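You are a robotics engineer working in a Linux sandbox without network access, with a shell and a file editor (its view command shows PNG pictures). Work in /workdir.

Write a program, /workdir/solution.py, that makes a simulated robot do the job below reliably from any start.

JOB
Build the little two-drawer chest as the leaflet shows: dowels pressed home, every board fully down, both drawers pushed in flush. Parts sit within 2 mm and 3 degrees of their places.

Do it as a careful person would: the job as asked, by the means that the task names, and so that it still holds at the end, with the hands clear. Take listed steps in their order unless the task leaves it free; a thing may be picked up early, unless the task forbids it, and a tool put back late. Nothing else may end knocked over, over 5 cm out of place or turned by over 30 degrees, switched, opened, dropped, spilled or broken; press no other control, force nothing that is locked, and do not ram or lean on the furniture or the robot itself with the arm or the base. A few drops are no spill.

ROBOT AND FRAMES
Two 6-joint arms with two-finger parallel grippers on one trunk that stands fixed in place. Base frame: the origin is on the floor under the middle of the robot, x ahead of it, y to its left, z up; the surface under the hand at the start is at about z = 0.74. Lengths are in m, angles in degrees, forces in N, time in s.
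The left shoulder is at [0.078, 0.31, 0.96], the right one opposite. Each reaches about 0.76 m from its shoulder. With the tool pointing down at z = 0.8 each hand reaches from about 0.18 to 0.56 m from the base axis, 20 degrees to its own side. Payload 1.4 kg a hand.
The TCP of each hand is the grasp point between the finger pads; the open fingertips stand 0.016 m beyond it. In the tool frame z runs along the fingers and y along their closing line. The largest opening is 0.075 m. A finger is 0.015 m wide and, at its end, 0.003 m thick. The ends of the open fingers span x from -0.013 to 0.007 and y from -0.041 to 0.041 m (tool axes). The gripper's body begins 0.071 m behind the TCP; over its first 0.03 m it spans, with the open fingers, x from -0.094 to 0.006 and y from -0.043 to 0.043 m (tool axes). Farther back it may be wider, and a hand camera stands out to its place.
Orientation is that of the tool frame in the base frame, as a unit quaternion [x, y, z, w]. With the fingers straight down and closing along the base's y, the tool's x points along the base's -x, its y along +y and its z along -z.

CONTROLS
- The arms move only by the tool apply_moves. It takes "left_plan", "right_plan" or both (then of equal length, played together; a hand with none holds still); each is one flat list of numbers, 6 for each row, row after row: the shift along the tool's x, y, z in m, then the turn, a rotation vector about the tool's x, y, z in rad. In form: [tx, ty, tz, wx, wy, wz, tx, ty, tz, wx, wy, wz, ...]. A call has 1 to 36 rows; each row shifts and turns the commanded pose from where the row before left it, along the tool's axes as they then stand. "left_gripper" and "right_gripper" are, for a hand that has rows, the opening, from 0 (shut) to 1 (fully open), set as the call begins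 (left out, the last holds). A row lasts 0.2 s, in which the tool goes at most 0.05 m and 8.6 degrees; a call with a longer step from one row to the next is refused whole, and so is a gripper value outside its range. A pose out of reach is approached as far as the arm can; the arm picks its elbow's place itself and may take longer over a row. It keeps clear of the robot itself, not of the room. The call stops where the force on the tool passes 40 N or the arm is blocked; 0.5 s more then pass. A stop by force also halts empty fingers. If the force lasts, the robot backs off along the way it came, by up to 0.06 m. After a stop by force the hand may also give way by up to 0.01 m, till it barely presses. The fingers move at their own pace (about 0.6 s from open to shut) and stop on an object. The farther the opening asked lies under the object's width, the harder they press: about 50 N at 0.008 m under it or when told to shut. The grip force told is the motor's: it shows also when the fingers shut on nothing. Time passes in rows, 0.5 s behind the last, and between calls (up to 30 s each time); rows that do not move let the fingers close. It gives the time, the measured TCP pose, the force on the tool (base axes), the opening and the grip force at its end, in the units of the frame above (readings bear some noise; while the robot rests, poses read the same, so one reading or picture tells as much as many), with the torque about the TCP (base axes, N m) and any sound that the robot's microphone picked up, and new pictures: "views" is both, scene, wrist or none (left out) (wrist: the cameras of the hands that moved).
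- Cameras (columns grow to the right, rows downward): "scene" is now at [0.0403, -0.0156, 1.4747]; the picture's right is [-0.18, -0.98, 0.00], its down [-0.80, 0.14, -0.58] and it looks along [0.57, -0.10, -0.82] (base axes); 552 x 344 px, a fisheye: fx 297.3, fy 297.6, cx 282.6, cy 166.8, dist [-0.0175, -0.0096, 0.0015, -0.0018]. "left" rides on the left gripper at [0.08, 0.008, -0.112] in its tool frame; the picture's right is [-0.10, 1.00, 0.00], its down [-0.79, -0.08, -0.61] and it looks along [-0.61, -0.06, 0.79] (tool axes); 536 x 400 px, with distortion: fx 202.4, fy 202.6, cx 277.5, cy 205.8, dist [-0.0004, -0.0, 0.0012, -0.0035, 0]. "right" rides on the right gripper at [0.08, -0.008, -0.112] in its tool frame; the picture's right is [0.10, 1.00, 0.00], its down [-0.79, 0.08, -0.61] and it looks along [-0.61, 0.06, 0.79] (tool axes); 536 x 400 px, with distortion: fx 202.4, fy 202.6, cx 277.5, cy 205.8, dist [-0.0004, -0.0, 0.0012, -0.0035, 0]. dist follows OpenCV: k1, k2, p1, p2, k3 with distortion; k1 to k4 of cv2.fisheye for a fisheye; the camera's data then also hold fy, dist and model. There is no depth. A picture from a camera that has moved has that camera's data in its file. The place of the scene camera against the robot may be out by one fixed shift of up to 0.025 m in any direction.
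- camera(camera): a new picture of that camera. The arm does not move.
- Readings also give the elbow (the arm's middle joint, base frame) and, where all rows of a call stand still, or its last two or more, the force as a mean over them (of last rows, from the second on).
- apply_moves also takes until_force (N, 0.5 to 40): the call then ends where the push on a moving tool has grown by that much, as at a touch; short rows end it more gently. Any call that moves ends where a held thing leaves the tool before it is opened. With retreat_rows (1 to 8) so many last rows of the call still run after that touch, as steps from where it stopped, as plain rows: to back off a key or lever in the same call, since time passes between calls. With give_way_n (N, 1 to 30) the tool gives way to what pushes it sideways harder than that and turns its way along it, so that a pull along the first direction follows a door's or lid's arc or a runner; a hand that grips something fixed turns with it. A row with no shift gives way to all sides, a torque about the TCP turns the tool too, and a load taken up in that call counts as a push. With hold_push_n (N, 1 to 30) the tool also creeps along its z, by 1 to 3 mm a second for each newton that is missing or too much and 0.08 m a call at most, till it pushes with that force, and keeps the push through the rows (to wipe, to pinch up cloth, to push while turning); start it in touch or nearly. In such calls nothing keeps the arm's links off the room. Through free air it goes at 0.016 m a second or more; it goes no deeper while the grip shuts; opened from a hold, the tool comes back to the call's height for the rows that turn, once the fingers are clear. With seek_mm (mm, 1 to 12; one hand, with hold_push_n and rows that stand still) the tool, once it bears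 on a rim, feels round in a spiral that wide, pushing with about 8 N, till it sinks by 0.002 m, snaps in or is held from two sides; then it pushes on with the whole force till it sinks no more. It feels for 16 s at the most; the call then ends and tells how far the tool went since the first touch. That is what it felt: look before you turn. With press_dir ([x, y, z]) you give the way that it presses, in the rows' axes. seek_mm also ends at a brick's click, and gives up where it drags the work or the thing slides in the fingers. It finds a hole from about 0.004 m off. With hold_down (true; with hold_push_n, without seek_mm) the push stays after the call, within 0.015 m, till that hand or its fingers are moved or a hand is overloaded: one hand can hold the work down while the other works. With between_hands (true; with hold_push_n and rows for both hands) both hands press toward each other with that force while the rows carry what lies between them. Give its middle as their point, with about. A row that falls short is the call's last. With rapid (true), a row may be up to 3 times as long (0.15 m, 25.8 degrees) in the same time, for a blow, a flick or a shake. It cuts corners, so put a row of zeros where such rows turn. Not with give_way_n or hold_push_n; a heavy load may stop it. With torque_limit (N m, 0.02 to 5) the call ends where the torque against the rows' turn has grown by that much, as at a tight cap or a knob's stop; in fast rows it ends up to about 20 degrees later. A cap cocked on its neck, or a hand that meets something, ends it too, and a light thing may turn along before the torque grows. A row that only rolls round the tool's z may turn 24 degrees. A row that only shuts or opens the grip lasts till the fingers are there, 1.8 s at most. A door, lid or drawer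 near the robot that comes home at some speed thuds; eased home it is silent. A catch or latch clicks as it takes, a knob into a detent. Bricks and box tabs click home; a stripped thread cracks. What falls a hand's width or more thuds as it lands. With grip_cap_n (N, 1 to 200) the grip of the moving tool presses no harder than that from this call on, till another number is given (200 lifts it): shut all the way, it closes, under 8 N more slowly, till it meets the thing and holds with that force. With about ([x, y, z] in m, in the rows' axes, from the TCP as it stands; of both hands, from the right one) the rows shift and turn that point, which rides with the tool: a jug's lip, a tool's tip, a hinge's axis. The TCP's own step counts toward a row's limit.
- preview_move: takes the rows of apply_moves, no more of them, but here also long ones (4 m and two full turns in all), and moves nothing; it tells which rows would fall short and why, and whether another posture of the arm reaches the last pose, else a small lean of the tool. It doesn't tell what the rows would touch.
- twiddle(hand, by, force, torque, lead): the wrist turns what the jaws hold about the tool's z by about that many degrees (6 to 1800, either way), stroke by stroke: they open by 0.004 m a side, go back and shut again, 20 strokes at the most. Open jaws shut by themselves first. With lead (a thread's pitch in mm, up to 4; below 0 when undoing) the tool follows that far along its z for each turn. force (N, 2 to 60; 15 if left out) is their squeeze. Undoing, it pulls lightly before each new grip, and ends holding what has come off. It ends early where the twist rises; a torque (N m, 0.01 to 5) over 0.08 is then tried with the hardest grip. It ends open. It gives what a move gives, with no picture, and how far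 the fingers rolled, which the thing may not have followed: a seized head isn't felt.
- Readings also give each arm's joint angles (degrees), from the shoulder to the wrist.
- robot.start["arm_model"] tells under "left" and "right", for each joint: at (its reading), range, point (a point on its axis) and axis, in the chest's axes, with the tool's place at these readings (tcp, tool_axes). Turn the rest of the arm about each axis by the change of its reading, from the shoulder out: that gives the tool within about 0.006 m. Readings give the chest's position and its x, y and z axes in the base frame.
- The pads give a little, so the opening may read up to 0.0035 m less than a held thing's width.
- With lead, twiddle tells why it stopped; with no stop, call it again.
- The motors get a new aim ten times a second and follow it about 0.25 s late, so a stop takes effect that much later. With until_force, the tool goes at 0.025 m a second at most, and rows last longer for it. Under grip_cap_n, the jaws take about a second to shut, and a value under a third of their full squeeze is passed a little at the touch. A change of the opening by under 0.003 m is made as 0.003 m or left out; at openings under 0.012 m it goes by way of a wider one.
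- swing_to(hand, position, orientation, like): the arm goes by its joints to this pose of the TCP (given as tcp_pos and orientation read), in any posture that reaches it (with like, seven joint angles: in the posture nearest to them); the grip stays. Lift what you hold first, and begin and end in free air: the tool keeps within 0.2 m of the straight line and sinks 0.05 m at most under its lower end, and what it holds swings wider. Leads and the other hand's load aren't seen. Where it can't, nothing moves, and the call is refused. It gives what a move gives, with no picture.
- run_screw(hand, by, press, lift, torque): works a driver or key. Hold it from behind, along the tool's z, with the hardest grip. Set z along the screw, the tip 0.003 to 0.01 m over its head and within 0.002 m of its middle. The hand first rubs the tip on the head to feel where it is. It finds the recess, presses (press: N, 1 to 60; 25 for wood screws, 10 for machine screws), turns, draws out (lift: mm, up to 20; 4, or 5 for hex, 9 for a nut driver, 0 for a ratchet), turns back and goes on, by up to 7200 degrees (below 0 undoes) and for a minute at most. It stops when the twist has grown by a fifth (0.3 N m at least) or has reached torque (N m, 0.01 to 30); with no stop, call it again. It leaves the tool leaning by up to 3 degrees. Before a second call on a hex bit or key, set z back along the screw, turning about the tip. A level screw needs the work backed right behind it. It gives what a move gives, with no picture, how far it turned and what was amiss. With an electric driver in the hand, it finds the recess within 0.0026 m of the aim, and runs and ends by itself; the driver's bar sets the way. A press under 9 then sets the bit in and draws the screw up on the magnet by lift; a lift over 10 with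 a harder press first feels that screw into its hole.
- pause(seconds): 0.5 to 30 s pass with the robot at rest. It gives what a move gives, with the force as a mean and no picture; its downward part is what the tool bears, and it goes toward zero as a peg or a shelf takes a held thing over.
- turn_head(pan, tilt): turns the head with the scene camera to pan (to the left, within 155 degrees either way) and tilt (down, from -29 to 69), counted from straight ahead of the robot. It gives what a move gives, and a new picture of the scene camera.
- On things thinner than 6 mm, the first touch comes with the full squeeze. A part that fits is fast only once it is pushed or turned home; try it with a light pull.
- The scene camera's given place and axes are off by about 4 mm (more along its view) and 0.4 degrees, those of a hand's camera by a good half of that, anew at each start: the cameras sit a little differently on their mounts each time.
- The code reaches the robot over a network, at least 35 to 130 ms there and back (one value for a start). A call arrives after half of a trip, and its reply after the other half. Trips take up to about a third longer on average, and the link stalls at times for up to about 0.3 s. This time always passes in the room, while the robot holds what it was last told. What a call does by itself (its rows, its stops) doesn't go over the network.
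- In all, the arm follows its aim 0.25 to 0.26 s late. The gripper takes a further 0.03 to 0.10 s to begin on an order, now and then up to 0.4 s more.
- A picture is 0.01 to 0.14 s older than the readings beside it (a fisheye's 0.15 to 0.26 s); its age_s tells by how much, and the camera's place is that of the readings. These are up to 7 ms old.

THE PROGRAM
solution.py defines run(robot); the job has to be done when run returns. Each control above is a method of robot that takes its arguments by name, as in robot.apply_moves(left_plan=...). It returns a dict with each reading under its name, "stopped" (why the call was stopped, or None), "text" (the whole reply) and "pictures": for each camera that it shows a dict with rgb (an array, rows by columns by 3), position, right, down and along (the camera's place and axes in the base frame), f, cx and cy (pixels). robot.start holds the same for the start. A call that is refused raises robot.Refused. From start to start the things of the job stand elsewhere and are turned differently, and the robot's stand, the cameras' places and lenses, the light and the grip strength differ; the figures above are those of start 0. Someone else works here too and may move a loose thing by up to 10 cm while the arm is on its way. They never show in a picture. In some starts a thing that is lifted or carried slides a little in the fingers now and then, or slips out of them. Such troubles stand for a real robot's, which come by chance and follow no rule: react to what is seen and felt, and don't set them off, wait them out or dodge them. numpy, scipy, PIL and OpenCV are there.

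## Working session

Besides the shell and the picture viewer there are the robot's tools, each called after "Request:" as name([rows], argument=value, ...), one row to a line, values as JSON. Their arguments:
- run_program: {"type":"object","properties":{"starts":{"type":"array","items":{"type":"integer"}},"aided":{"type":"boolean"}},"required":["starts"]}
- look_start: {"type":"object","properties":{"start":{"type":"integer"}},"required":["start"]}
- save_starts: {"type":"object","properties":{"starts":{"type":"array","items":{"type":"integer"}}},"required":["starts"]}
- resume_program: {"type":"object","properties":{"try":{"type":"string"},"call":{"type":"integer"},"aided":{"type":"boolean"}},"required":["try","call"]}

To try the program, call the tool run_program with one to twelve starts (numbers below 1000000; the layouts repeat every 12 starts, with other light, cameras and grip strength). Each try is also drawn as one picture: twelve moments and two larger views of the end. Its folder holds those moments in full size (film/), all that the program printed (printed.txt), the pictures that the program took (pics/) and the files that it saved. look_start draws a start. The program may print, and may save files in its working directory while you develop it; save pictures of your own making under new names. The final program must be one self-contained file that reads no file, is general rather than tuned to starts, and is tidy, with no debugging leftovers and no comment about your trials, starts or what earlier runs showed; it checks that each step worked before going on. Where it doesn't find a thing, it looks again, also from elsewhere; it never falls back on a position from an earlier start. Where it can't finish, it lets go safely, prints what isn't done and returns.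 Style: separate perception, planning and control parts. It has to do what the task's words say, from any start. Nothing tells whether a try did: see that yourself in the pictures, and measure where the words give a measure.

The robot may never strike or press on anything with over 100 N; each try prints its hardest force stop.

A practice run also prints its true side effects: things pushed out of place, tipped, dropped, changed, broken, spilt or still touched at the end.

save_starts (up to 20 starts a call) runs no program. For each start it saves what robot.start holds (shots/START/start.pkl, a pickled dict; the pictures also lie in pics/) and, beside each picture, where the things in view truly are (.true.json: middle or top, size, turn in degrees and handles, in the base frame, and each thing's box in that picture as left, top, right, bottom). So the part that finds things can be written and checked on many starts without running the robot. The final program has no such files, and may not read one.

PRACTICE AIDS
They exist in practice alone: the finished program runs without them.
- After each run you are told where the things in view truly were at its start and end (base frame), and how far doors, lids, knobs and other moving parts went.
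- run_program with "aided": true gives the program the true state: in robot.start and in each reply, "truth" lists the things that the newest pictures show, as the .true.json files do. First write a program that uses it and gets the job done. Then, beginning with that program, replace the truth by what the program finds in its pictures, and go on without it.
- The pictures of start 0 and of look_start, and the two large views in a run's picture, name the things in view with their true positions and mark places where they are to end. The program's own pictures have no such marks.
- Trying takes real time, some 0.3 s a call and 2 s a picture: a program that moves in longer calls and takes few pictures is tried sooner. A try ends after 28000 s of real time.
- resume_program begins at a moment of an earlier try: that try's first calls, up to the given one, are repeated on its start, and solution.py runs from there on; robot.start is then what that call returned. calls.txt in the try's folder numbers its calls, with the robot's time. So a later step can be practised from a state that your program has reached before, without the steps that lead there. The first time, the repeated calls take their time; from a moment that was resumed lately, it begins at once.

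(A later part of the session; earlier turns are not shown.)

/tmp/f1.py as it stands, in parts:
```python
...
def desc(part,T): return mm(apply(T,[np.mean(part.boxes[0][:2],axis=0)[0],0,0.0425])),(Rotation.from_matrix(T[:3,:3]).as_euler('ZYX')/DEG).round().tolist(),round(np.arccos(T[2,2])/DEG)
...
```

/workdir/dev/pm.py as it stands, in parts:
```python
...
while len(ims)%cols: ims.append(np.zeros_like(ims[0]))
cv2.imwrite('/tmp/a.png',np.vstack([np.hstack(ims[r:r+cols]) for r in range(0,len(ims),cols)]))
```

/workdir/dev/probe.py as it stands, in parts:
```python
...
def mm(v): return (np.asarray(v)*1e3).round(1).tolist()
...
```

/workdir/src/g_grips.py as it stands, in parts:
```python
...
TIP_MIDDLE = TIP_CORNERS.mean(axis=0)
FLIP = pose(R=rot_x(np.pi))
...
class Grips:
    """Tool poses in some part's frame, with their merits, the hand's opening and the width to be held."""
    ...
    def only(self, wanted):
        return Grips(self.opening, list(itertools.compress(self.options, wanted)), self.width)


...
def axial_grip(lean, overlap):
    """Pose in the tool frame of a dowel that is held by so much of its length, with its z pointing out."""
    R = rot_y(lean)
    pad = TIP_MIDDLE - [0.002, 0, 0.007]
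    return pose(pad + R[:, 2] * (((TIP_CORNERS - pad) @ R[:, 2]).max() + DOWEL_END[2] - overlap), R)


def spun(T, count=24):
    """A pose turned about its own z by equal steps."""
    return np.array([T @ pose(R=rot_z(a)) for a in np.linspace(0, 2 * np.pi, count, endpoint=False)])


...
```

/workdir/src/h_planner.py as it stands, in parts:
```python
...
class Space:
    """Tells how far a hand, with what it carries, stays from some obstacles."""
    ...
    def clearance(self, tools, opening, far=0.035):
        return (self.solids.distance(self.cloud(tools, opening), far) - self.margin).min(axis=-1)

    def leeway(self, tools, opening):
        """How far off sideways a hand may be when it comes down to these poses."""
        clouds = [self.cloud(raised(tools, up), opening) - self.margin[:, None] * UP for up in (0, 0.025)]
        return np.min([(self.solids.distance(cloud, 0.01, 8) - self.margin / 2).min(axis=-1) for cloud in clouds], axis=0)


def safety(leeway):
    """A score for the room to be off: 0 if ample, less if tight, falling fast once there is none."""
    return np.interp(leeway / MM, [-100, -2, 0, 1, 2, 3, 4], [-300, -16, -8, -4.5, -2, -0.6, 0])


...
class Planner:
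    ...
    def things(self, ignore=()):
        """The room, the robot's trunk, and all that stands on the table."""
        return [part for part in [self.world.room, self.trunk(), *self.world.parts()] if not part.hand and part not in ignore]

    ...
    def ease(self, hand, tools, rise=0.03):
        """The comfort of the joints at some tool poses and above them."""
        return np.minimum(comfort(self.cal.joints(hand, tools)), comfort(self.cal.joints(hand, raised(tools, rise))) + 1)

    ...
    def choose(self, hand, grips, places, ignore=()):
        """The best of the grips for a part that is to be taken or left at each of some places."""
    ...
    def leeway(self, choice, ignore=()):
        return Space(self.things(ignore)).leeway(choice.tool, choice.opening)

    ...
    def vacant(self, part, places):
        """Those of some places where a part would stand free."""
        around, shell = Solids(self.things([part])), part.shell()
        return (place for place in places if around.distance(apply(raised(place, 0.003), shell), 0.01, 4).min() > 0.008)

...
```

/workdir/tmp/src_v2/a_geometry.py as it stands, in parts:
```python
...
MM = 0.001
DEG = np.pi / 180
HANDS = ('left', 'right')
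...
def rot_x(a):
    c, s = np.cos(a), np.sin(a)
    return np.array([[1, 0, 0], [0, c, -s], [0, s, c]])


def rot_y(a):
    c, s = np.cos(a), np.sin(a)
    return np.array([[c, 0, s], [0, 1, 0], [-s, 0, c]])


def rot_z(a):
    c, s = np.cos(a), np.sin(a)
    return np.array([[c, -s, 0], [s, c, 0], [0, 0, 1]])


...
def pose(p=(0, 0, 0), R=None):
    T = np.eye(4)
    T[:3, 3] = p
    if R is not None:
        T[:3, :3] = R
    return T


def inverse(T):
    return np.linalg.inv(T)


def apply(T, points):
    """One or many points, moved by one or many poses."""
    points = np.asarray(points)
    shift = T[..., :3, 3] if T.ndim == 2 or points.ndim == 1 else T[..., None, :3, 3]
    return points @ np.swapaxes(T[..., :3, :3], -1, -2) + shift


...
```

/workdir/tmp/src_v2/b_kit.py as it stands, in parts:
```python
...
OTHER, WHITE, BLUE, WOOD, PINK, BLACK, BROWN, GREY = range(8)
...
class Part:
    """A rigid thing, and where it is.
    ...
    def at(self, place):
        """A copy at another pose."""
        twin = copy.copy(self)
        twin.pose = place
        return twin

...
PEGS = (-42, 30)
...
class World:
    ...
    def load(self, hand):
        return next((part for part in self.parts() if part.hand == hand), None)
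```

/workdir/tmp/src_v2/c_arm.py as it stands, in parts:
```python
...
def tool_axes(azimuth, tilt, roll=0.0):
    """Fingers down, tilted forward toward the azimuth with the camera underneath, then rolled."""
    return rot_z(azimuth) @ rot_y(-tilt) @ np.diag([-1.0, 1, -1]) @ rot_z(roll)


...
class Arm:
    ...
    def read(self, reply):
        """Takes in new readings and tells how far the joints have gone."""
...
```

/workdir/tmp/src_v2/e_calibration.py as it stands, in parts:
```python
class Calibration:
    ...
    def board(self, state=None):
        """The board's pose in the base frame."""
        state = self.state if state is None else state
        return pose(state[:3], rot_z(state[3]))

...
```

```bash
cd /workdir; cat /tmp/f1.py /tmp/f2.py; cat dev/y3.py dev/y6.py dev/env.py dev/hooks.py dev/probe.py dev/mk.sh dev/ed.py
```

```text
exec(open('/workdir/dev/env.py').read()); offline(); exec(open('/tmp/fall.py').read())
def truth(run,job,part):
    L=pickle.load(open(f'/workdir/runs/{run}/log.pkl','rb')); out=None; w=job.world
    for e in L[-25:]:
        T=e[2].get('truth') or []
        tb=[t for t in T if 'work board' in t['name']]
        if tb: B=pose([tb[0]['centre'][0],tb[0]['centre'][1],0.749],rot_z((tb[0]['yaw']+90)*DEG))
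        for t in T:
            if part.name.split()[-1] in t['name'] and tb:
                c=apply(inverse(B),t['centre'])
                known=[apply(u.pose,[0,0,0.042]) for u in w.uprights if u is not part]
                if min(np.linalg.norm(c-k) for k in known)>0.01 and c[1]>0.03: out=(mm(c),t['yaw']+90-round(heading(B)/DEG),t['tilt'])
    return out
def desc(part,T): return mm(apply(T,[np.mean(part.boxes[0][:2],axis=0)[0],0,0.0425])),(Rotation.from_matrix(T[:3,:3]).as_euler('ZYX')/DEG).round().tolist(),round(np.arccos(T[2,2])/DEG)
if __name__=='__main__':
  for st in map(int,sys.argv[1:]):
    run=f'044_start{st}'; job,part,pics,tr=load(run+'/data'); t0=time.time()
    Ts,sc=spot_fallen(pics[:4],part,[job.world.room]+job.world.besides(part))
    print(st,part.name,'true',truth(run,job,part),round(time.time()-t0,1))
    for T,s in list(zip(Ts,sc))[:3]: print('    ',desc(part,T),round(s))
__name__='x'; exec(open('/tmp/f1.py').read())
for st in map(int,sys.argv[1:]):
    run=f'044_start{st}'; job,part,pics,tr=load(run+'/data'); t0=time.time()
    T,share=pin_down(pics[:4],part,[job.world.room]+job.world.besides(part))
    print(st,part.name,'true',truth(run,job,part),desc(part,T),round(share,2)); np.save(f'/tmp/T{st}.npy',T)
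def run(robot): stages(robot,['set_dowels','stand_uprights','fit_back','put_top_on','slide_drawers_in','put_board_back',lambda j:j.rig.park(*HANDS)])
_mount=Carcass.mount
def mount(s,part,place,pegs):
    if not hasattr(part,'spoilt'):
        part.spoilt=1; a=np.random.default_rng(P.n).uniform(0,6.28); off=0.003*rot_z(a)[:,0]; say('== spoil',mm(off))
        s.bench.bring(part,s.chest.pose@raised(place,pegs+0.02)); s.bench.hover(part,s.chest,raised(shifted(place,off),pegs+0.0025))
        s.lower(part,shifted(place,1.7*off),pegs-0.008,0.002); s.rig.relax(part.hand); s.rig.rise(part.hand,0.012)
        say('== tilts',[min(t['tilt'],180-t['tilt']) for t in P.truth if t['name']=='fluted dowel'])
    return _mount(s,part,place,pegs)
Carcass.mount=mount
import os
def run(robot):
    t=robot.start['t']; ck=min(('034_start122','034_start124','034_start117','034_start119'),key=lambda r:abs(pickle.load(open(f'/workdir/runs/{r}/log.pkl','rb'))[pickle_n(r)][2]['t']-t))
    stages(robot,['stand_uprights','fit_back','put_top_on'],ck=ck+'/set_dowels')
def pickle_n(r): return int([l for l in open(f'/workdir/runs/{r}/log.txt') if 'checkpoint set_dowels' in l][0][1:].split()[0])
import glob as _g
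for _f in sorted(_g.glob('/workdir/src/[a-z]_*.py'))+['/workdir/dev/dbg.py']: exec(compile(open(_f).read(),_f,'exec'))
def offline():
    g=globals(); exec(open('/workdir/dev/probe.py').read(),g); import types
    g['P']=types.SimpleNamespace(n=0,t=0,truth=[]); m=types.ModuleType('<run_path>'); m.__dict__.update(g); sys.modules['<run_path>']=m
def show(d): return mm(d.pose[:3,3])
def pose_txt(T): return mm(T[:3,3]),(rotvec(T[:3,:3])/DEG).round(1).tolist()
def rel(s,p): return pose_txt(inverse(s.world.chest.pose)@p.pose)
def hooks():
    for n in ('lay_out','hand_over','insert','drive'):
        wrap(Dowelling,n,before=lambda s,*a,n=n:say('==',n,*[(d.hand,mm(d.grip[:3,3]),d.grip[:3,2].round(2).tolist(),mm(s.overlap(d))) for d in a[:1]],*a[1:2]))
    for n in ('pick','nudge'):
        wrap(Dowelling,n,before=lambda s,d,c,*a,n=n:say('==',n,show(d),true_of(d)[0],c.hand,round(c.score,1),*a,'known',len(s.world.loose_dowels()),'empty',len(s.empty)))
    wrap(Survey,'find_dowels',lambda s,r,*a,**k:say('dowels',[(show(d),true_of(d)[0]) for d in s.world.loose_dowels()]))
    wrap(Rig,'set_fingers',lambda s,r,h,o,**k:say('fingers',h[0],mm(o),mm(r),'tip',mm(apply(s.tool(h),TIP_MIDDLE))))
    wrap(Rig,'press',lambda s,r,h,*a,**k:say('press',h[0],a,r,P.force[h],mm(apply(s.tool(h),TIP_MIDDLE)),[pose_txt(d.pose) for d in s.world.parts() if d.hand]))
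    def bd(s,r,d,start,f):
        foot=apply(d.pose,DOWEL_END); h=min(s.empty,key=lambda h:np.linalg.norm(s.mouth(h)-foot))
        say('bear',d.hand[0],f,'foot',mm(foot-s.mouth(h)),'tilt',(d.pose[:2,2]/DEG).round(1).tolist(),P.force[d.hand],s.rig.snaps,'true',true_of(d),true_of(s.world.chest))
    wrap(Dowelling,'bear_down',bd)
    def lk(s,r,*h):
        if 'insert' in [sys._getframe(i).f_code.co_name for i in (2,3)] and sys._getframe(2).f_code.co_name in ('insert','g'):
            d=s.world.load(h[0]); foot=apply(inverse(s.world.chest.pose)@d.pose,DOWEL_END)/MM; hole=min(HOLES,key=lambda h:np.linalg.norm(foot[:2]-h))
            say('entry',d.hand[0],(foot-[*hole,17]).round(1).tolist(),'tilt',(d.pose[:2,2]/DEG).round(1).tolist(),P.force[d.hand],true_of(d),true_of(s.world.chest))
    wrap(Rig,'look',lk)
    wrap(Bench,'take',before=lambda s,p,c,*a:say('== take',p.name,pose_txt(p.pose),true_of(p),c.hand,round(c.score,1),mm(c.tool[:3,3]),c.tool[:3,2].round(2)))
    wrap(Bench,'pass_on',before=lambda s,p,c:say('== pass_on',p.name,c.hand,round(c.score,1),mm(c.tool[:3,3]),c.tool[:3,2].round(2)))
    wrap(Bench,'set_down',before=lambda s,p,T:say('== set_down',p.name,pose_txt(T)))
    wrap(Bench,'hover',lambda s,r,p,*a,**k:say('hover',p.name,rel(s,p),true_of(p),'q',(s.rig.arms[p.hand].q/DEG).round().tolist()))
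    wrap(Bench,'push_down',before=lambda s,p,f:say('== push_down',mm(p),f))
    wrap(Carcass,'misfit',lambda s,r,p,*a:say('== misfit',p.name,mm(r),rel(s,p),true_of(p),'chest',pose_txt(s.chest.pose),true_of(s.chest)))
    wrap(Carcass,'lower',lambda s,r,p,pl,h,*a:say('lower',p.name,mm(h),'stays',mm(r),rel(s,p),P.force[p.hand]))
    wrap(Planner,'vantage',lambda s,r,h,p,*a:say('vantage',h[0],p.name,mm(r[1]),r[0] is not None and mm((r[0]@inverse(s.cal.fingers[h]))[:3,3])))
    wrap(Survey,'relocate',lambda s,r:say('== relocated',[(p.name,pose_txt(p.pose)) for p in s.world.drawers+[s.world.top]]),lambda s:say('== relocate',[p.name for p in s.world.parts() if p.lost]))
    wrap(Drawers,'push',before=lambda s,p,proud:say('== push',mm(proud),rel(s,p),true_of(p),true_of(s.chest)))
    wrap(Drawers,'pull',before=lambda s,p:say('== pull',rel(s,p),true_of(p),true_of(s.chest)))
    wrap(Chest,'join',before=lambda s,p,T:say('== join',p.name,pose_txt(inverse(s.pose)@p.pose),true_of(p),pose_txt(s.pose),true_of(s)))
    wrap(Bench,'slide_board',lambda s,r,g:say('== slid',mm(g[:2,3]),mm(s.cal.board()[:2,3]),true_board() is not None and pose_txt(true_board())))
    wrap(Rig,'glide',lambda s,r,h,*a,**k:[say('glide',d.name,pose_txt(inverse(s.world.chest.pose)@d.pose) if d.name=='drawer' else mm(apply(inverse(s.world.chest.pose)@d.pose,BACK_FEET)-np.array([0.057,0,0.092])),P.force[h]) for d in s.world.parts() if d.hand==h and d.name in ('drawer','back') and len(a)>1 and a[1]<0.005])
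    wrap(Rig,'follow',lambda s,r,paths,*a,**k:len(paths)==2 and s.world.room and say('both',[mm(s.tool(h)[:3,3]) for h in HANDS],P.force))
    wrap(Rig,'move',lambda s,r,h,*a,**k:r or say('wary',h[0],mm(s.tool(h)[:3,3])))
    wrap(Job,'next_stop',lambda s,r,g,*a:say('next_stop',mm(g[:2,3]),r is not None and mm(r[:2,3]),[round(s.rig.plan.handle(h,np.eye(4)).score,1) for h in HANDS]))
    wrap(Job,'recover',before=lambda s:say('== recover','' if sys.exc_info()[0] is Trouble else traceback.format_exc()))
    wrap(Survey,'recognise',lambda s,r,pic,p,*a:say('== recognise',p.name,pic.hand,r,pose_txt(p.pose),true_of(p)))
    wrap(Survey,'still_there',lambda s,r,d:say('== still_there',show(d),r))
    wrap(Rig,'forget_command',before=lambda s,*h:len(h)==1 and sys._getframe(2).f_code.co_name=='move' and say('DESYNC',h,((s.arms[h[0]].command-s.arms[h[0]].q)/DEG).round(1)))
def stages(robot,names,ck=None):
    instrument(robot); hooks(); name=''
    try:
        job=load(ck) if ck else Job(P)
        if not ck: job.survey.begin()
        for name in names:
            (getattr(job,name) if isinstance(name,str) else lambda:name(job))(); name=getattr(name,'__name__',name); keep(job,name); print(name,P.n,round(P.t),end='; ')
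    except Exception: say(traceback.format_exc()); print('FAILED',name,traceback.format_exc()[-200:])
    finally: finish()
import types,traceback
def register():
    m=types.ModuleType(Part.__module__); m.__dict__.update(globals()); sys.modules[Part.__module__]=m
def strip(r):
    o=dict(r); o.pop('text',None)
    if 'pictures' in o: o['pictures']={c:{k:v for k,v in p.items() if k!='rgb'} for c,p in o['pictures'].items()}
    return o
LOGF=None
def say(*a):
    global LOGF
    LOGF=LOGF or open('log.txt','a'); print(f'[{P.n} {P.t:.0f}s]',*a,file=LOGF,flush=True)
class Probe:
    def __init__(s,robot): s.robot=robot; s.start=robot.start; s.Refused=robot.Refused; s.n=0; s.t=0; s.log=[('start',{},strip(s.start))]; s.truth={}; s.note(s.start); s.looks=0
    def note(s,r):
        s.t=r.get('t',s.t); s.force={h:np.round(r.get(h+'_wrist_force',[0,0,0])).astype(int).tolist() for h in HANDS}
        if 'truth' in r: s.truth=r['truth']
    def __getattr__(s,name):
        if name.startswith('__'): raise AttributeError(name)
        def f(**k):
            s.n+=1; r=getattr(s.robot,name)(**k); s.log.append((name,k,strip(r))); s.note(r)
            odd={a:b for a,b in r.items() if a=='heard' or ' hand' in a or 'went since' in a or (a=='stopped' and b)}
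            if odd: say('  !',odd)
            return r
        return f
class Pk(pickle.Pickler):
    def persistent_id(s,o): return 'robot' if isinstance(o,Probe) else None
class Un(pickle.Unpickler):
    def persistent_id(s,o): return None
    def persistent_load(s,i): return P
def keep(job,name):
    register(); f=open(name+'.ck','wb'); Pk(f).dump((job,P.n)); f.close(); say('checkpoint',name)
def load(name):
    register(); job,P.n=Un(open('/workdir/runs/'+name+'.ck','rb')).load(); return job
def mm(v): return (np.asarray(v)*1e3).round(1).tolist()
def true_board():
    tb=[t for t in P.truth if 'work board' in t['name']]
    if tb: P.B=pose([tb[0]['centre'][0],tb[0]['centre'][1],0.749],rot_z((tb[0]['yaw']+90)*DEG))
    return P.__dict__.get('B')
def true_of(part):
    B=true_board(); key=part.name.split()[-1].replace('chest','plinth'); ts=[t for t in P.truth if key in t['name']]
    if B is None or not ts: return None,
    cs=[apply(inverse(B),t['centre']) for t in ts]; i=int(np.argmin([np.linalg.norm(c-part.pose[:3,3]) for c in cs]))
    return mm(cs[i]),float(round(ts[i]['yaw']-heading(B)/DEG+90,1)),ts[i]['tilt']
def wrap(cls,name,after=None,before=None):
    f=getattr(cls,name)
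    def g(self,*a,**k):
        if before: before(self,*a,**k)
        r=f(self,*a,**k)
        if after: after(self,r,*a,**k)
        return r
    setattr(cls,name,g)
def after_look(rig,r,*hands):
    os.makedirs('ov',exist_ok=True)
    for p in r[0]:
        cv2.imwrite(f'ov/{P.n:04d}_{p.hand[0]}.jpg',overlay(p,2,txt=f'{P.n} {p.hand}'),[1,88])
    c=r[0][0].counts; tr=[(int((p.outline.trust>0.4).sum()),len(p.outline.trust)) for p in r[0]]
    say('look',''.join(h[0] for h in hands),tr,'unseen',[(p.name,c[p]) for p in c if c[p][0]>=10 and p not in r[1]],*[('held',c[p],mm(p.grip[:3,3]),p.grip[:3,2].round(2).tolist()) for p in c if p.hand])
def after_settle(rig,r,hand,goal,point=TIP_MIDDLE,*a,**k): say('settle',hand[0],mm(apply(rig.tool(hand),point)-apply(goal,point)))
_seek=seek
def seek(pictures,part,others):
    r=_seek(pictures,part,others)
    if r is not None: say('  stray',part.name,pictures[0].counts[part],mm(r[:3,3]-part.pose[:3,3]),round(np.linalg.norm(step_between(r,part.pose)[3:])/DEG,1))
    return r
def trouble_init(self,*a): Exception.__init__(self,*a); say('TROUBLE',*a)
def instrument(robot):
    global P
    P=Probe(robot); wrap(Rig,'look',after_look); wrap(Rig,'settle',after_settle); Trouble.__init__=trouble_init
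    return P
def finish():
    pickle.dump(P.log,open('log.pkl','wb')); print('calls',P.n,'t',P.t,'cpu',round(time.process_time()))
#!/bin/bash
# usage: mk.sh files... : dev build of solution.py
cd /workdir; cat src/[a-z]_*.py dev/dbg.py dev/probe.py dev/hooks.py "$@" > solution.py; python3 -m py_compile solution.py
def sub(f,a,b):
    f='/workdir/'+f; s=open(f).read(); assert a in s,(f,a); open(f,'w').write(s.replace(a,b,1))
def cut(f,a,b,new):
    f='/workdir/'+f; s=open(f).read(); i=s.index(a); j=s.index(b,i) if b else len(s); open(f,'w').write(s[:i]+new+s[j:])
import glob as _g
for _f in _g.glob('/workdir/src/[a-z]_*.py'): globals()[_f.split('/')[-1][0].upper()]='src/'+_f.split('/')[-1]
```

```bash
cd /workdir; cat > /tmp/sal.py <<'EOF'
def face_grips(part):
    """Ways to take an upright by its faces, over its upper edge or over an end."""
    (lo, hi, _), options = part.boxes[0], []
    for x, z, angle, turn in itertools.product(np.linspace(lo[0] + 0.012, hi[0] - 0.012, 11), (0.03, 0.043, 0.055, 0.063),
                                               np.arange(-72, 73, 12), (0, np.pi)):
        R, tip = rot_y(angle * DEG) @ tool_axes(turn, 0), np.array([x, 0, z])
        depth = ((np.where(R[:, 2] < 0, hi, lo) - tip) / (1e-9 - R[:, 2]))[::2]
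        depth = np.abs(depth).min()
        if depth < 0.027:
            options.append((pose(tip - R @ TIP_MIDDLE, R), -abs(angle) / 50 - abs(x) / 0.06 - abs(depth - 0.02) / 0.012))
    return Grips(0.026, options, 0.015)


def pin_grips(part):
    """Ways to take an upright by one of its pins."""
    return Grips(0.02, [(tool, -3 - abs(lean - 20) / 50 - abs(x) / 0.06) for x in np.array(PEGS) * MM for lean in range(-30, 71, 10)
                        for tool in spun(pose((x, 0, 0.07)) @ FLIP) @ inverse(axial_grip(lean * DEG, 0.009))], 0.008)


def salvage(self, part, stages):
    own, choices = Space([part.at(np.eye(4))]), []
    floor = Space([Part('floor', [(-300, 300, -300, 300, -200, 0, OTHER)])])
    for grips, skews in ((face_grips(part), (0, -10, 10, -20, 20, -30, 30)), (pin_grips(part), (0,))):
        grips = grips.only(floor.clearance(grips.tools, grips.opening) > 0.003)
        landing = {hand: self.ease(hand, np.array(stages)[:, None] @ grips.tools).max(axis=0) for hand in HANDS}
        for skew in skews:
            pad = pose(TIP_MIDDLE - [0, 0, 0.008])
            tools = grips.tools @ pad @ pose(R=rot_x(skew * DEG)) @ inverse(pad)
            opening = grips.opening + abs(skew) * 0.3 * MM
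            fits = own.clearance(tools, opening) > (0.0025 if grips.width > 0.01 else -0.001)
            for hand in HANDS:
                options = Grips(opening, list(zip(tools, grips.merits + landing[hand] - (skew / 17) ** 2)), grips.width).only(fits)
                c = self.choose(hand, options, [part.pose], [part]); c.skew = skew; c.n = fits.sum()
                choices.append(c)
    return choices
EOF
cat > /tmp/s1.py <<'EOF'
__name__='x'; exec(open('/tmp/f1.py').read()); exec(open('/tmp/sal.py').read())
for st in map(int,sys.argv[1:]):
    run=f'044_start{st}'; job,part,pics,tr=load(run+'/data'); t0=time.time(); w=job.world
    part.pose=np.load(f'/tmp/T{st}.npy')
    stages=list(job.rig.plan.vacant(part,[w.top.pose@pose((-0.01,y,0.015),rot_z(t*DEG)) for y in (-0.06,-0.03,0,0.03,0.06) for t in range(-180,180,15)]))
    cs=salvage(job.rig.plan,part,stages); print(st,part.name,desc(part,part.pose),round(time.time()-t0,1),len(stages))
    for c in sorted(cs,key=lambda c:-c.score)[:3]:
        if c.tool is not None: print('    ',c.hand,round(c.score,1),'w',mm(c.width),'skew',c.skew,c.n,'tip',mm(apply(c.tool,TIP_MIDDLE)),'z',c.tool[:3,2].round(2),'world z',(part.pose@c.tool)[:3,2].round(2),'lee',mm(Space(job.rig.plan.things([part])).leeway(part.pose@c.tool,c.opening)))
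EOF
python3 /tmp/s1.py $(seq 1008 1019)
```

```text
1008 left side ([-31.9, 190.9, 23.1], [-17.0, -0.0, 90.0], 90) 0.8 70
     left -51.2 w 8.0 skew 0 528 tip [28.5, -5.7, 81.6] z [-0.24 -0.91 -0.34] world z [-0.13  0.39 -0.91] lee -12.6
     right -88.7 w 15.0 skew 30 195 tip [11.3, -4.0, 64.0] z [-0.18 -0.5  -0.85] world z [ 0.07  0.86 -0.5 ] lee -25.6
     left -94.2 w 15.0 skew 30 195 tip [33.3, -4.0, 64.1] z [ 0.   -0.5  -0.87] world z [ 0.25  0.83 -0.5 ] lee -26.9
1009 partition ([-25.3, 181.4, 23.0], [-2.0, 0.0, -90.0], 90) 0.7 84
     left -35.7 w 8.0 skew 0 528 tip [-42.0, 4.1, 80.6] z [-0.    0.77 -0.64] world z [-0.02 -0.65 -0.76] lee -7.3
     left -36.5 w 15.0 skew -30 195 tip [-16.4, 4.0, 56.1] z [ 0.    0.5  -0.87] world z [-0.03 -0.87 -0.5 ] lee -7.9
     left -37.6 w 15.0 skew -20 253 tip [22.3, 2.7, 63.3] z [ 0.7   0.34 -0.63] world z [ 0.68 -0.65 -0.34] lee -8.4
1010 right side ([7.2, 261.1, 54.4], [-0.0, -0.0, -18.0], 18) 0.7 70
     left -3.5 w 8.0 skew 0 528 tip [29.7, 0.4, 78.1] z [-0.17  0.3  -0.94] world z [-0.17 -0.01 -0.99] lee 6.8
     left -8.8 w 15.0 skew -30 195 tip [0.0, 4.0, 64.1] z [ 0.    0.5  -0.87] world z [ 0.    0.2  -0.98] lee 0.9
     left -17.4 w 15.0 skew -20 248 tip [0.0, 2.7, 63.5] z [ 0.    0.34 -0.94] world z [ 0.    0.03 -1.  ] lee -1.8
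1011 left side ([-28.9, 238.2, 23.1], [-14.0, -0.0, 91.0], 91) 0.9 70
     right -15.7 w 15.0 skew 30 195 tip [11.5, -4.0, 64.0] z [-0.35 -0.5  -0.79] world z [-0.14  0.86 -0.49] lee -0.8
     left -32.5 w 8.0 skew 0 528 tip [28.5, -5.7, 81.6] z [-0.24 -0.91 -0.34] world z [-0.15  0.4  -0.91] lee -6.1
     left -34.6 w 15.0 skew 30 195 tip [11.3, -4.0, 64.0] z [-0.18 -0.5  -0.85] world z [ 0.04  0.87 -0.49] lee -6.9
1012 right side ([-6.6, 144.7, 48.5], [-10.0, 5.0, 22.0], 23) 0.6 66
     left -0.0 w 15.0 skew 0 414 tip [0.0, 0.0, 55.0] z [ 0.  0. -1.] world z [-0.02  0.39 -0.92] lee 6.8
     left -0.4 w 15.0 skew -10 323 tip [0.0, 1.4, 55.1] z [ 0.    0.17 -0.98] world z [ 0.01  0.54 -0.84] lee 6.8
     left -0.4 w 15.0 skew 10 323 tip [0.0, -1.4, 55.1] z [ 0.   -0.17 -0.98] world z [-0.06  0.22 -0.97] lee 6.8
1013 right side ([5.5, 143.9, 48.4], [-12.0, 7.0, 31.0], 31) 0.6 64
     left -0.0 w 15.0 skew 0 414 tip [0.0, 0.0, 55.0] z [ 0.  0. -1.] world z [ 0.01  0.52 -0.85] lee 6.8
     left -0.4 w 15.0 skew -10 323 tip [0.0, 1.4, 55.1] z [ 0.    0.17 -0.98] world z [ 0.05  0.66 -0.75] lee 6.8
     left -0.4 w 15.0 skew 10 323 tip [0.0, -1.4, 55.1] z [ 0.   -0.17 -0.98] world z [-0.03  0.37 -0.93] lee 6.8
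1014 right side ([12.9, 253.1, 45.2], [0.0, -0.0, -36.0], 36) 0.7 70
     left -18.2 w 15.0 skew 0 414 tip [55.5, 0.0, 55.0] z [-0.21  0.   -0.98] world z [-0.2  -0.57 -0.8 ] lee -2.3
     left -18.6 w 15.0 skew -10 323 tip [55.5, 1.4, 55.1] z [-0.2   0.17 -0.96] world z [-0.2  -0.42 -0.88] lee -2.4
     left -19.2 w 15.0 skew 10 323 tip [55.5, -1.4, 55.1] z [-0.2  -0.17 -0.96] world z [-0.2  -0.7  -0.68] lee -2.4
1015 partition ([-14.2, 205.0, 46.2], [-0.0, -0.0, -34.0], 34) 0.6 73
     left -17.9 w 8.0 skew 0 528 tip [-40.7, 4.9, 81.2] z [ 0.22  0.84 -0.5 ] world z [ 0.23  0.41 -0.88] lee -1.4
     left -31.6 w 15.0 skew -10 331 tip [-6.7, 1.4, 55.1] z [ 0.    0.17 -0.98] world z [ 0.   -0.41 -0.91] lee -7.2
     left -32.0 w 15.0 skew 20 253 tip [-55.5, -2.7, 63.5] z [ 0.   -0.34 -0.94] world z [ 0.   -0.81 -0.58] lee -6.1
1016 left side ([-7.6, 279.2, 32.7], [7.0, 2.0, -73.0], 73) 0.6 70
     left -17.5 w 15.0 skew -30 195 tip [-11.1, 4.0, 56.1] z [ 0.    0.5  -0.87] world z [ 0.06 -0.68 -0.73] lee -1.5
     left -17.9 w 8.0 skew 0 528 tip [32.9, 5.1, 81.6] z [ 0.47  0.81 -0.34] world z [ 0.44 -0.03 -0.9 ] lee -1.4
     left -67.9 w 15.0 skew -20 248 tip [-55.4, 2.7, 63.5] z [-0.2   0.34 -0.92] world z [-0.12 -0.8  -0.59] lee -18.8
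1017 left side ([-14.3, 279.2, 42.5], [0.0, -0.0, -0.0], 0) 0.6 70
     left -0.0 w 15.0 skew 0 414 tip [0.0, 0.0, 55.0] z [ 0.  0. -1.] world z [ 0. -0. -1.] lee 6.8
     left -0.4 w 15.0 skew -10 323 tip [0.0, 1.4, 55.1] z [ 0.    0.17 -0.98] world z [ 0.    0.17 -0.99] lee 6.8
     left -0.4 w 15.0 skew 10 323 tip [0.0, -1.4, 55.1] z [ 0.   -0.17 -0.98] world z [ 0.   -0.18 -0.98] lee 6.8
1018 left side ([26.3, 285.5, 31.6], [0.0, -0.0, -69.0], 69) 0.6 70
     left -13.9 w 15.0 skew -30 195 tip [-11.1, 4.0, 56.1] z [ 0.    0.5  -0.87] world z [ 0.   -0.62 -0.78] lee -0.7
     left -16.4 w 8.0 skew 0 528 tip [-42.0, 5.9, 81.6] z [-0.    0.94 -0.34] world z [ 0.    0.02 -1.  ] lee -0.9
     left -32.3 w 15.0 skew -20 248 tip [33.4, 2.7, 55.5] z [-0.2   0.34 -0.92] world z [-0.19 -0.73 -0.65] lee -6.9
1019 partition ([19.7, 160.4, 43.3], [-6.0, 15.0, 58.0], 60) 0.6 95
     right -0.1 w 15.0 skew 0 422 tip [3.1, 0.0, 55.0] z [ 0.  0. -1.] world z [-0.04  0.86 -0.51] lee 6.8
     right -0.4 w 15.0 skew 10 331 tip [3.1, -1.4, 55.1] z [ 0.   -0.17 -0.98] world z [-0.09  0.76 -0.64] lee 6.8
     right -0.6 w 15.0 skew -10 331 tip [3.1, 1.4, 55.1] z [ 0.2   0.17 -0.96] world z [ 0.2   0.89 -0.4 ] lee 6.8
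```

```bash
cd /workdir; cat > /tmp/s2.py <<'EOF'
__name__='x'; exec(open('/tmp/f1.py').read())
ims=[]
for st in (1008,1009,1011,1014,1015,1016):
    run=f'044_start{st}'; job,part,pics,tr=load(run+'/data')
    for p in pics[1:3]:
        im=cv2.cvtColor(p.rgb.astype(np.uint8),cv2.COLOR_RGB2BGR); cv2.putText(im,str(st),(5,20),0,0.7,(0,0,255),2); ims.append(cv2.resize(im,None,fx=0.75,fy=0.75))
cv2.imwrite('/tmp/a.png',np.vstack([np.hstack(ims[i:i+4]) for i in range(0,12,4)]))
EOF
python3 /tmp/s2.py
```

```text
(no output)
```

View /tmp/a.png

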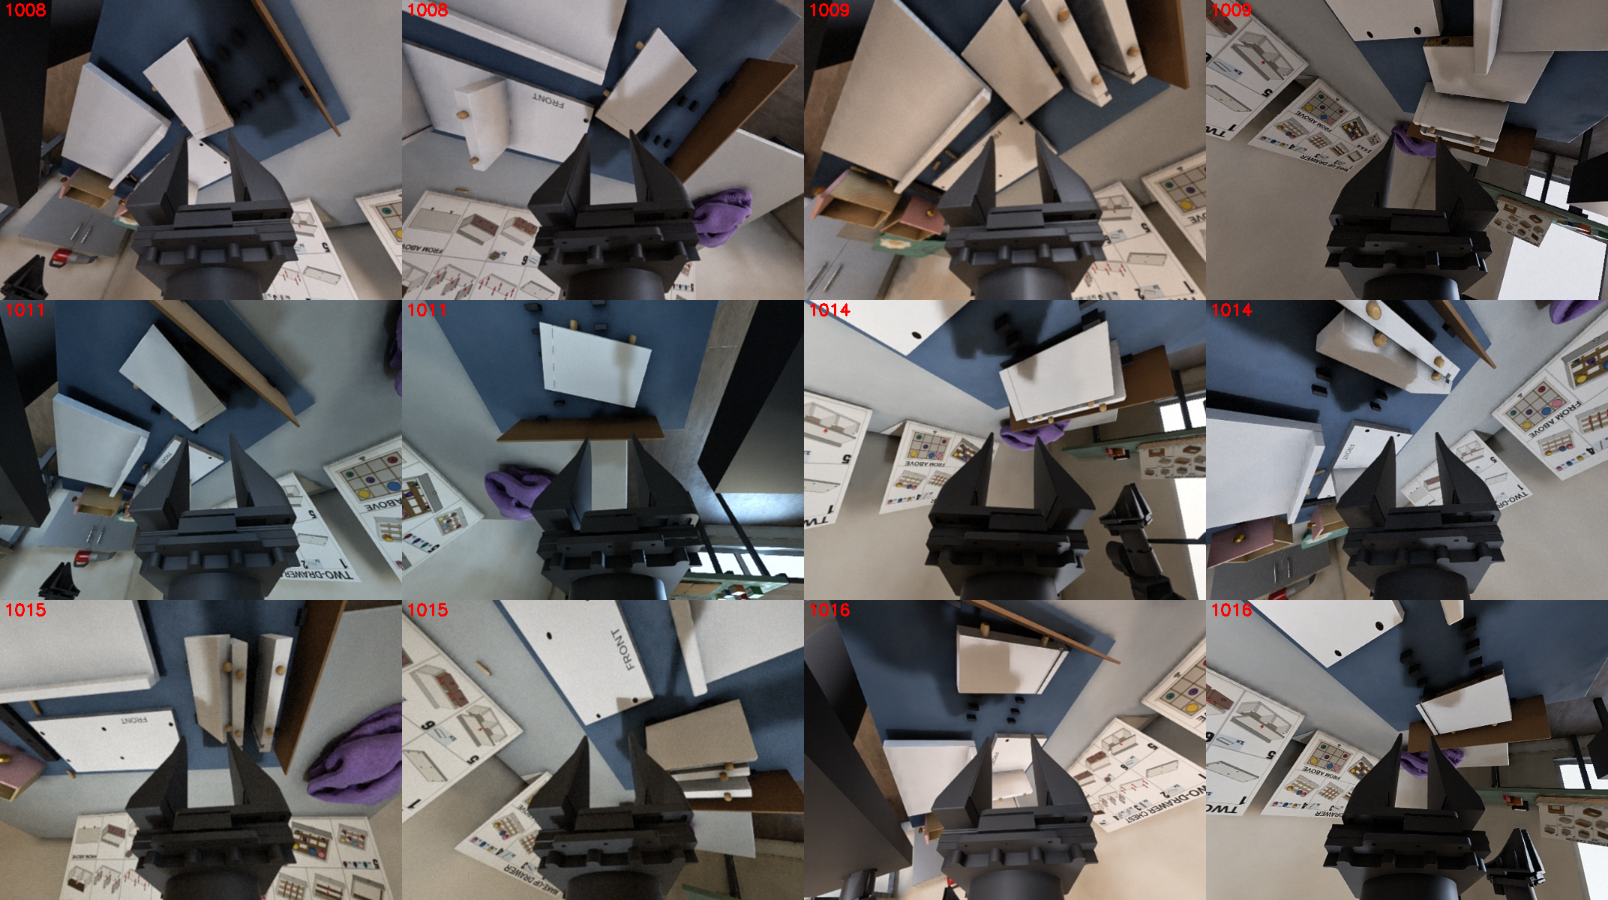

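```bash
cd /workdir; cat > /tmp/sal.py <<'EOF'
def face_grip(part, settings):
    x, z, angle, turn, skew, twist, across, opening = settings
    lo, hi, _ = part.boxes[0]
    R, tip = rot_y(angle) @ tool_axes(np.pi * (turn > 0), 0), np.array([np.interp(x, [-1, 1], [lo[0], hi[0]]), 0, z])
    depth = np.abs((np.where(R[:, 2] < 0, hi, lo) - tip) / (R[:, 2] + 1e-9))[::2].min()
    inset = min(depth, tip[0] - lo[0] + 0.005, hi[0] - tip[0] + 0.005, hi[2] - z + 0.003)
    square = pose(tip - R @ TIP_MIDDLE, R)
    tool = square @ pose(TIP_MIDDLE + [0, across, 0], rot_x(skew) @ rot_z(twist)) @ pose(-TIP_MIDDLE)
    hold = min(inset, depth - 0.0075 * abs(np.tan(skew)))
    merit = np.interp(hold / MM, [0, 7, 10, 18, 30, 40], [-30, -6, -2, 0, 0, -20]) - (skew / 0.35) ** 2 - (twist / 0.2) ** 2 - abs(x) - abs(angle)
    return tool, square, opening, merit

def pin_grip(part, settings):
    which, spin, lean, overlap, opening = settings
    tool = pose((PEGS[int(which > 0)] * MM, 0, 0.07), rot_x(np.pi) @ rot_z(spin)) @ inverse(axial_grip(lean, overlap))
    return tool, tool, opening, np.interp(overlap / MM, [5, 7, 9], [-8, -3, -1]) - abs(lean) / 2

def evolve(self, hand, part, make, low, high, stages):
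    space = Space(self.things())
    settings, kept = self.random.uniform(low, high, (2000, len(low))), []
    for width in (0.15, 0.1, 0.07, 0.05, 0.03, 0.02, 0.01, 0):
        tools, squares, openings, merits = (np.array(column) for column in zip(*(make(part, s) for s in settings)))
        tools = part.pose @ tools
        scores = merits + self.ease(hand, tools) + self.ease(hand, stages[:, None] @ squares).max(axis=0)
        hopeful = np.argsort(-scores)[:400]
        hopeful = hopeful[np.isfinite(scores[hopeful])]
        if len(hopeful):
            clear = np.min([space.clearance(tools[hopeful] @ pose((0, 0, -back)), openings[hopeful], 0.01) for back in (0, 0.007, 0.016)], axis=0)
            kept += zip(scores[hopeful] + safety(clear + 0.001), settings[hopeful], tools[hopeful], clear)
        kept = sorted(kept, key=lambda entry: -entry[0])[:round(4 + 150 * width)]
        if not kept: return None
        parents = np.array([entry[1] for entry in kept])[self.random.integers(len(kept), size=200)]
        settings = np.clip(parents + self.random.normal(size=parents.shape) * width * np.minimum(np.subtract(high, low), 2), low, high)
    return kept[0]
FAM={'face':(face_grip,[-1,0.02,-1.4,-1,-0.7,-0.3,-0.01,0.02],[1,0.07,1.4,1,0.7,0.3,0.01,0.045]),'pin':(pin_grip,[-1,-3.5,-0.7,0.006,0.014],[1,3.5,1.3,0.01,0.024]),'pin90':(pin_grip,[-1,-3.5,-0.7,0.006,0.014],[1,3.5,2.1,0.01,0.024])}
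EOF
cat > /tmp/s1.py <<'EOF'
__name__='x'; exec(open('/tmp/f1.py').read()); exec(open('/tmp/sal.py').read())
for st in map(int,sys.argv[1:]):
    run=f'044_start{st}'; job,part,pics,tr=load(run+'/data'); t0=time.time(); w=job.world
    part.pose=np.load(f'/tmp/T{st}.npy'); print(st,part.name,desc(part,part.pose))
    up=np.array([w.top.pose@pose((-0.01,y,0.015),rot_z(t*DEG)) for y in (-0.06,0.06) for t in range(-180,180,30)])
    for name,(mk,lo,hi) in FAM.items():
      stages=up if name!='pin90' else np.array([T@pose((0,0.04*s,0.0075),rot_x(s*np.pi/2)) for T in up for s in (1,-1)])
      for hand in HANDS:
        k=evolve(job.rig.plan,hand,part,mk,lo,hi,stages)
        if k and k[0]>-25: print('    ',name,hand,round(k[0],1),'clear',mm(k[3]),k[1].round(3).tolist(),'world z',k[2][:3,2].round(2))
    print('   t',round(time.time()-t0))
EOF
(python3 /tmp/s1.py 1008 1009 1010 1011 > /tmp/o1 &) ; python3 /tmp/s1.py 1014 1015 1016 1018 >/tmp/o2; sleep 3; cat /tmp/o1 /tmp/o2
```

```text
1008 left side ([-31.9, 190.9, 23.1], [-17.0, -0.0, 90.0], 90)
     face left -14.8 clear -1.2 [0.814, 0.054, 0.015, -0.832, 0.621, -0.209, -0.003, 0.03] world z [ 0.22  0.78 -0.58]
     face right -13.1 clear -0.6 [0.866, 0.038, 0.622, -0.18, 0.587, -0.027, 0.003, 0.04] world z [-0.27  0.78 -0.56]
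     pin90 left -4.9 clear 0.7 [-1.0, -1.605, 1.617, 0.009, 0.014] world z [ 0.03 -0.06 -1.  ]
   t 3
1009 partition ([-25.3, 181.4, 23.0], [-2.0, 0.0, -90.0], 90)
     face left -24.0 clear -4.2 [-0.792, 0.053, -0.05, 0.292, 0.318, 0.044, 0.0, 0.044] world z [ 0.02 -0.95 -0.31]
     pin90 left -24.6 clear -5.3 [0.545, 1.564, 2.1, 0.009, 0.017] world z [ 0.    0.5  -0.86]
   t 2
1010 right side ([7.2, 261.1, 54.4], [-0.0, -0.0, -18.0], 18)
     face left -0.0 clear 3.1 [0.002, 0.048, -0.008, -0.535, 0.014, 0.004, 0.008, 0.044] world z [ 0.01 -0.33 -0.94]
     pin left -1.9 clear 2.2 [0.081, -2.655, 0.812, 0.009, 0.021] world z [ 0.64 -0.54 -0.54]
     pin90 left -2.3 clear 2.0 [-0.373, 0.887, 0.002, 0.008, 0.021] world z [-0.   -0.31 -0.95]
   t 2
1011 left side ([-28.9, 238.2, 23.1], [-14.0, -0.0, 91.0], 91)
     face left -5.9 clear 2.8 [0.624, 0.059, 0.05, -0.991, 0.632, -0.01, 0.002, 0.041] world z [ 0.16  0.8  -0.58]
     face right -5.1 clear 2.5 [0.409, 0.058, 0.193, -0.535, 0.564, -0.008, -0.0, 0.041] world z [ 0.05  0.85 -0.53]
     pin left -3.0 clear 2.0 [-0.468, -1.599, 1.3, 0.008, 0.017] world z [ 0.1   0.26 -0.96]
     pin90 left -3.0 clear 2.0 [-0.333, -1.576, 1.301, 0.008, 0.024] world z [ 0.08  0.26 -0.96]
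   t 4
1014 right side ([12.9, 253.1, 45.2], [0.0, -0.0, -36.0], 36)
     face left -2.5 clear 2.9 [0.871, 0.057, 0.201, -0.952, -0.023, 0.115, -0.009, 0.042] world z [-0.2  -0.55 -0.81]
     face right -18.6 clear -1.8 [0.173, 0.065, -0.973, -0.605, -0.664, 0.213, -0.01, 0.044] world z [ 0.65  0.24 -0.72]
     pin left -10.3 clear -1.0 [0.827, 1.745, 1.134, 0.009, 0.014] world z [ 0.16  0.48 -0.86]
     pin right -9.7 clear -0.9 [-0.186, 1.758, 1.231, 0.009, 0.014] world z [ 0.18  0.56 -0.81]
     pin90 left -10.3 clear -0.9 [0.226, 1.749, 1.149, 0.009, 0.014] world z [ 0.16  0.49 -0.86]
     pin90 right -9.3 clear -0.9 [0.86, 1.615, 1.652, 0.01, 0.014] world z [ 0.05  0.86 -0.52]
   t 3
1015 partition ([-14.2, 205.0, 46.2], [-0.0, -0.0, -34.0], 34)
     face left -6.6 clear 1.2 [0.158, 0.064, -0.506, -0.67, -0.299, 0.242, 0.01, 0.045] world z [ 0.47 -0.23 -0.85]
     pin left -4.1 clear 0.8 [-0.706, 1.643, 0.974, 0.009, 0.024] world z [ 0.06  0.36 -0.93]
     pin90 left -4.0 clear 0.8 [-0.21, 1.649, 0.953, 0.009, 0.024] world z [ 0.07  0.34 -0.94]
   t 3
1016 left side ([-7.6, 279.2, 32.7], [7.0, 2.0, -73.0], 73)
     face left -12.8 clear -1.4 [0.041, 0.052, 0.182, -1.0, -0.582, -0.057, 0.006, 0.045] world z [-0.1  -0.64 -0.76]
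     pin left -10.5 clear -1.1 [-0.089, 1.987, 1.17, 0.009, 0.02] world z [ 0.35 -0.08 -0.93]
     pin90 left -9.9 clear -1.1 [0.984, 1.987, 1.241, 0.009, 0.018] world z [ 0.35 -0.01 -0.94]
     pin90 right -22.0 clear -2.9 [-0.493, 2.178, 1.836, 0.007, 0.024] world z [ 0.46  0.55 -0.7 ]
   t 3
1018 left side ([26.3, 285.5, 31.6], [0.0, -0.0, -69.0], 69)
     face left -11.3 clear -1.4 [-0.109, 0.052, 0.009, -0.768, -0.419, -0.015, -0.003, 0.045] world z [-0.01 -0.7  -0.71]
     pin left -9.4 clear -0.9 [0.489, 1.568, 1.196, 0.009, 0.017] world z [-0. -0. -1.]
     pin90 left -9.4 clear -0.9 [-0.266, 1.568, 1.192, 0.009, 0.02] world z [-0.   -0.01 -1.  ]
     pin90 right -14.6 clear -1.7 [-0.197, 2.043, 1.738, 0.008, 0.014] world z [ 0.45  0.47 -0.76]
   t 3
```

```bash
cd /workdir; cat > /tmp/s3.py <<'EOF'
__name__='x'; exec(open('/tmp/f1.py').read()); exec(open('/tmp/sal.py').read())
for st in map(int,sys.argv[1:]):
    run=f'044_start{st}'; job,part,pics,tr=load(run+'/data'); w=job.world; pl=job.rig.plan
    up=np.array(list(pl.vacant(part,[w.top.pose@pose((x,y,0.015),rot_z(t*DEG)) for x in (-0.01,) for y in (-0.11,-0.09,-0.06,-0.03,0,0.03,0.06,0.09,0.11) for t in range(-180,180,15)])))
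    out=[]
    for hand in HANDS:
      row=[]
      for lean in (60,75,85,92,100):
        best=99
        for which in (-1,1):
          for spin in (-90,90):
            tool=pin_grip(part,[which,spin*DEG,lean*DEG,0.009,0.02])[0]
            tools=up@tool; e=pl.ease(hand,tools); ok=np.isfinite(e)
            s=(e[ok]+safety(Space(pl.things([part])).clearance(tools[ok],0.02)-0.003)).max() if ok.any() else -99
            best=min(best,s)
        row.append(round(float(best),1))
      out.append((hand[0],row))
    print(st,mm(job.rig.cal.board()[:2,3]),out)
EOF
python3 /tmp/s3.py $(seq 1008 1019)
```

```text
1008 [356.9, 14.3] [('l', [0.0, -49.7, -300.7, -99.0, -99.0]), ('r', [0.0, -40.7, -300.6, -99.0, -99.0])]
1009 [356.0, 101.5] [('l', [-1.0, -300.3, -300.0, -99.0, -99.0]), ('r', [0.0, -12.8, -300.0, -300.9, -99.0])]
1010 [357.5, 198.7] [('l', [-145.5, -276.4, -99.0, -99.0, -99.0]), ('r', [0.0, -1.4, -174.0, -208.4, -302.7])]
1011 [356.2, 39.7] [('l', [-0.5, -41.2, -301.0, -99.0, -99.0]), ('r', [0.0, -41.6, -300.0, -302.2, -99.0])]
1012 [353.5, 199.8] [('l', [-215.3, -300.5, -302.3, -99.0, -99.0]), ('r', [0.0, -9.1, -167.3, -292.8, -300.5])]
1013 [351.2, 153.1] [('l', [-154.0, -290.9, -301.5, -99.0, -99.0]), ('r', [0.0, -16.4, -48.8, -51.2, -302.1])]
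1014 [356.6, -49.1] [('l', [0.0, -40.9, -300.0, -301.6, -99.0]), ('r', [-0.2, -40.8, -300.5, -99.0, -99.0])]
1015 [354.4, 166.4] [('l', [-141.9, -282.1, -301.7, -99.0, -99.0]), ('r', [0.0, -4.6, -49.5, -52.0, -302.3])]
1016 [357.4, -2.5] [('l', [-0.3, -44.0, -300.0, -99.0, -99.0]), ('r', [-0.2, -41.4, -300.0, -99.0, -99.0])]
1017 [354.9, 104.4] [('l', [-3.0, -300.6, -302.1, -99.0, -99.0]), ('r', [0.0, -17.2, -300.0, -302.1, -99.0])]
1018 [354.1, -51.8] [('l', [0.0, -34.9, -300.4, -99.0, -99.0]), ('r', [-0.0, -300.0, -301.0, -99.0, -99.0])]
1019 [369.6, -53.3] [('l', [0.0, -41.0, -288.5, -302.0, -99.0]), ('r', [0.0, -271.5, -301.5, -99.0, -99.0])]
```

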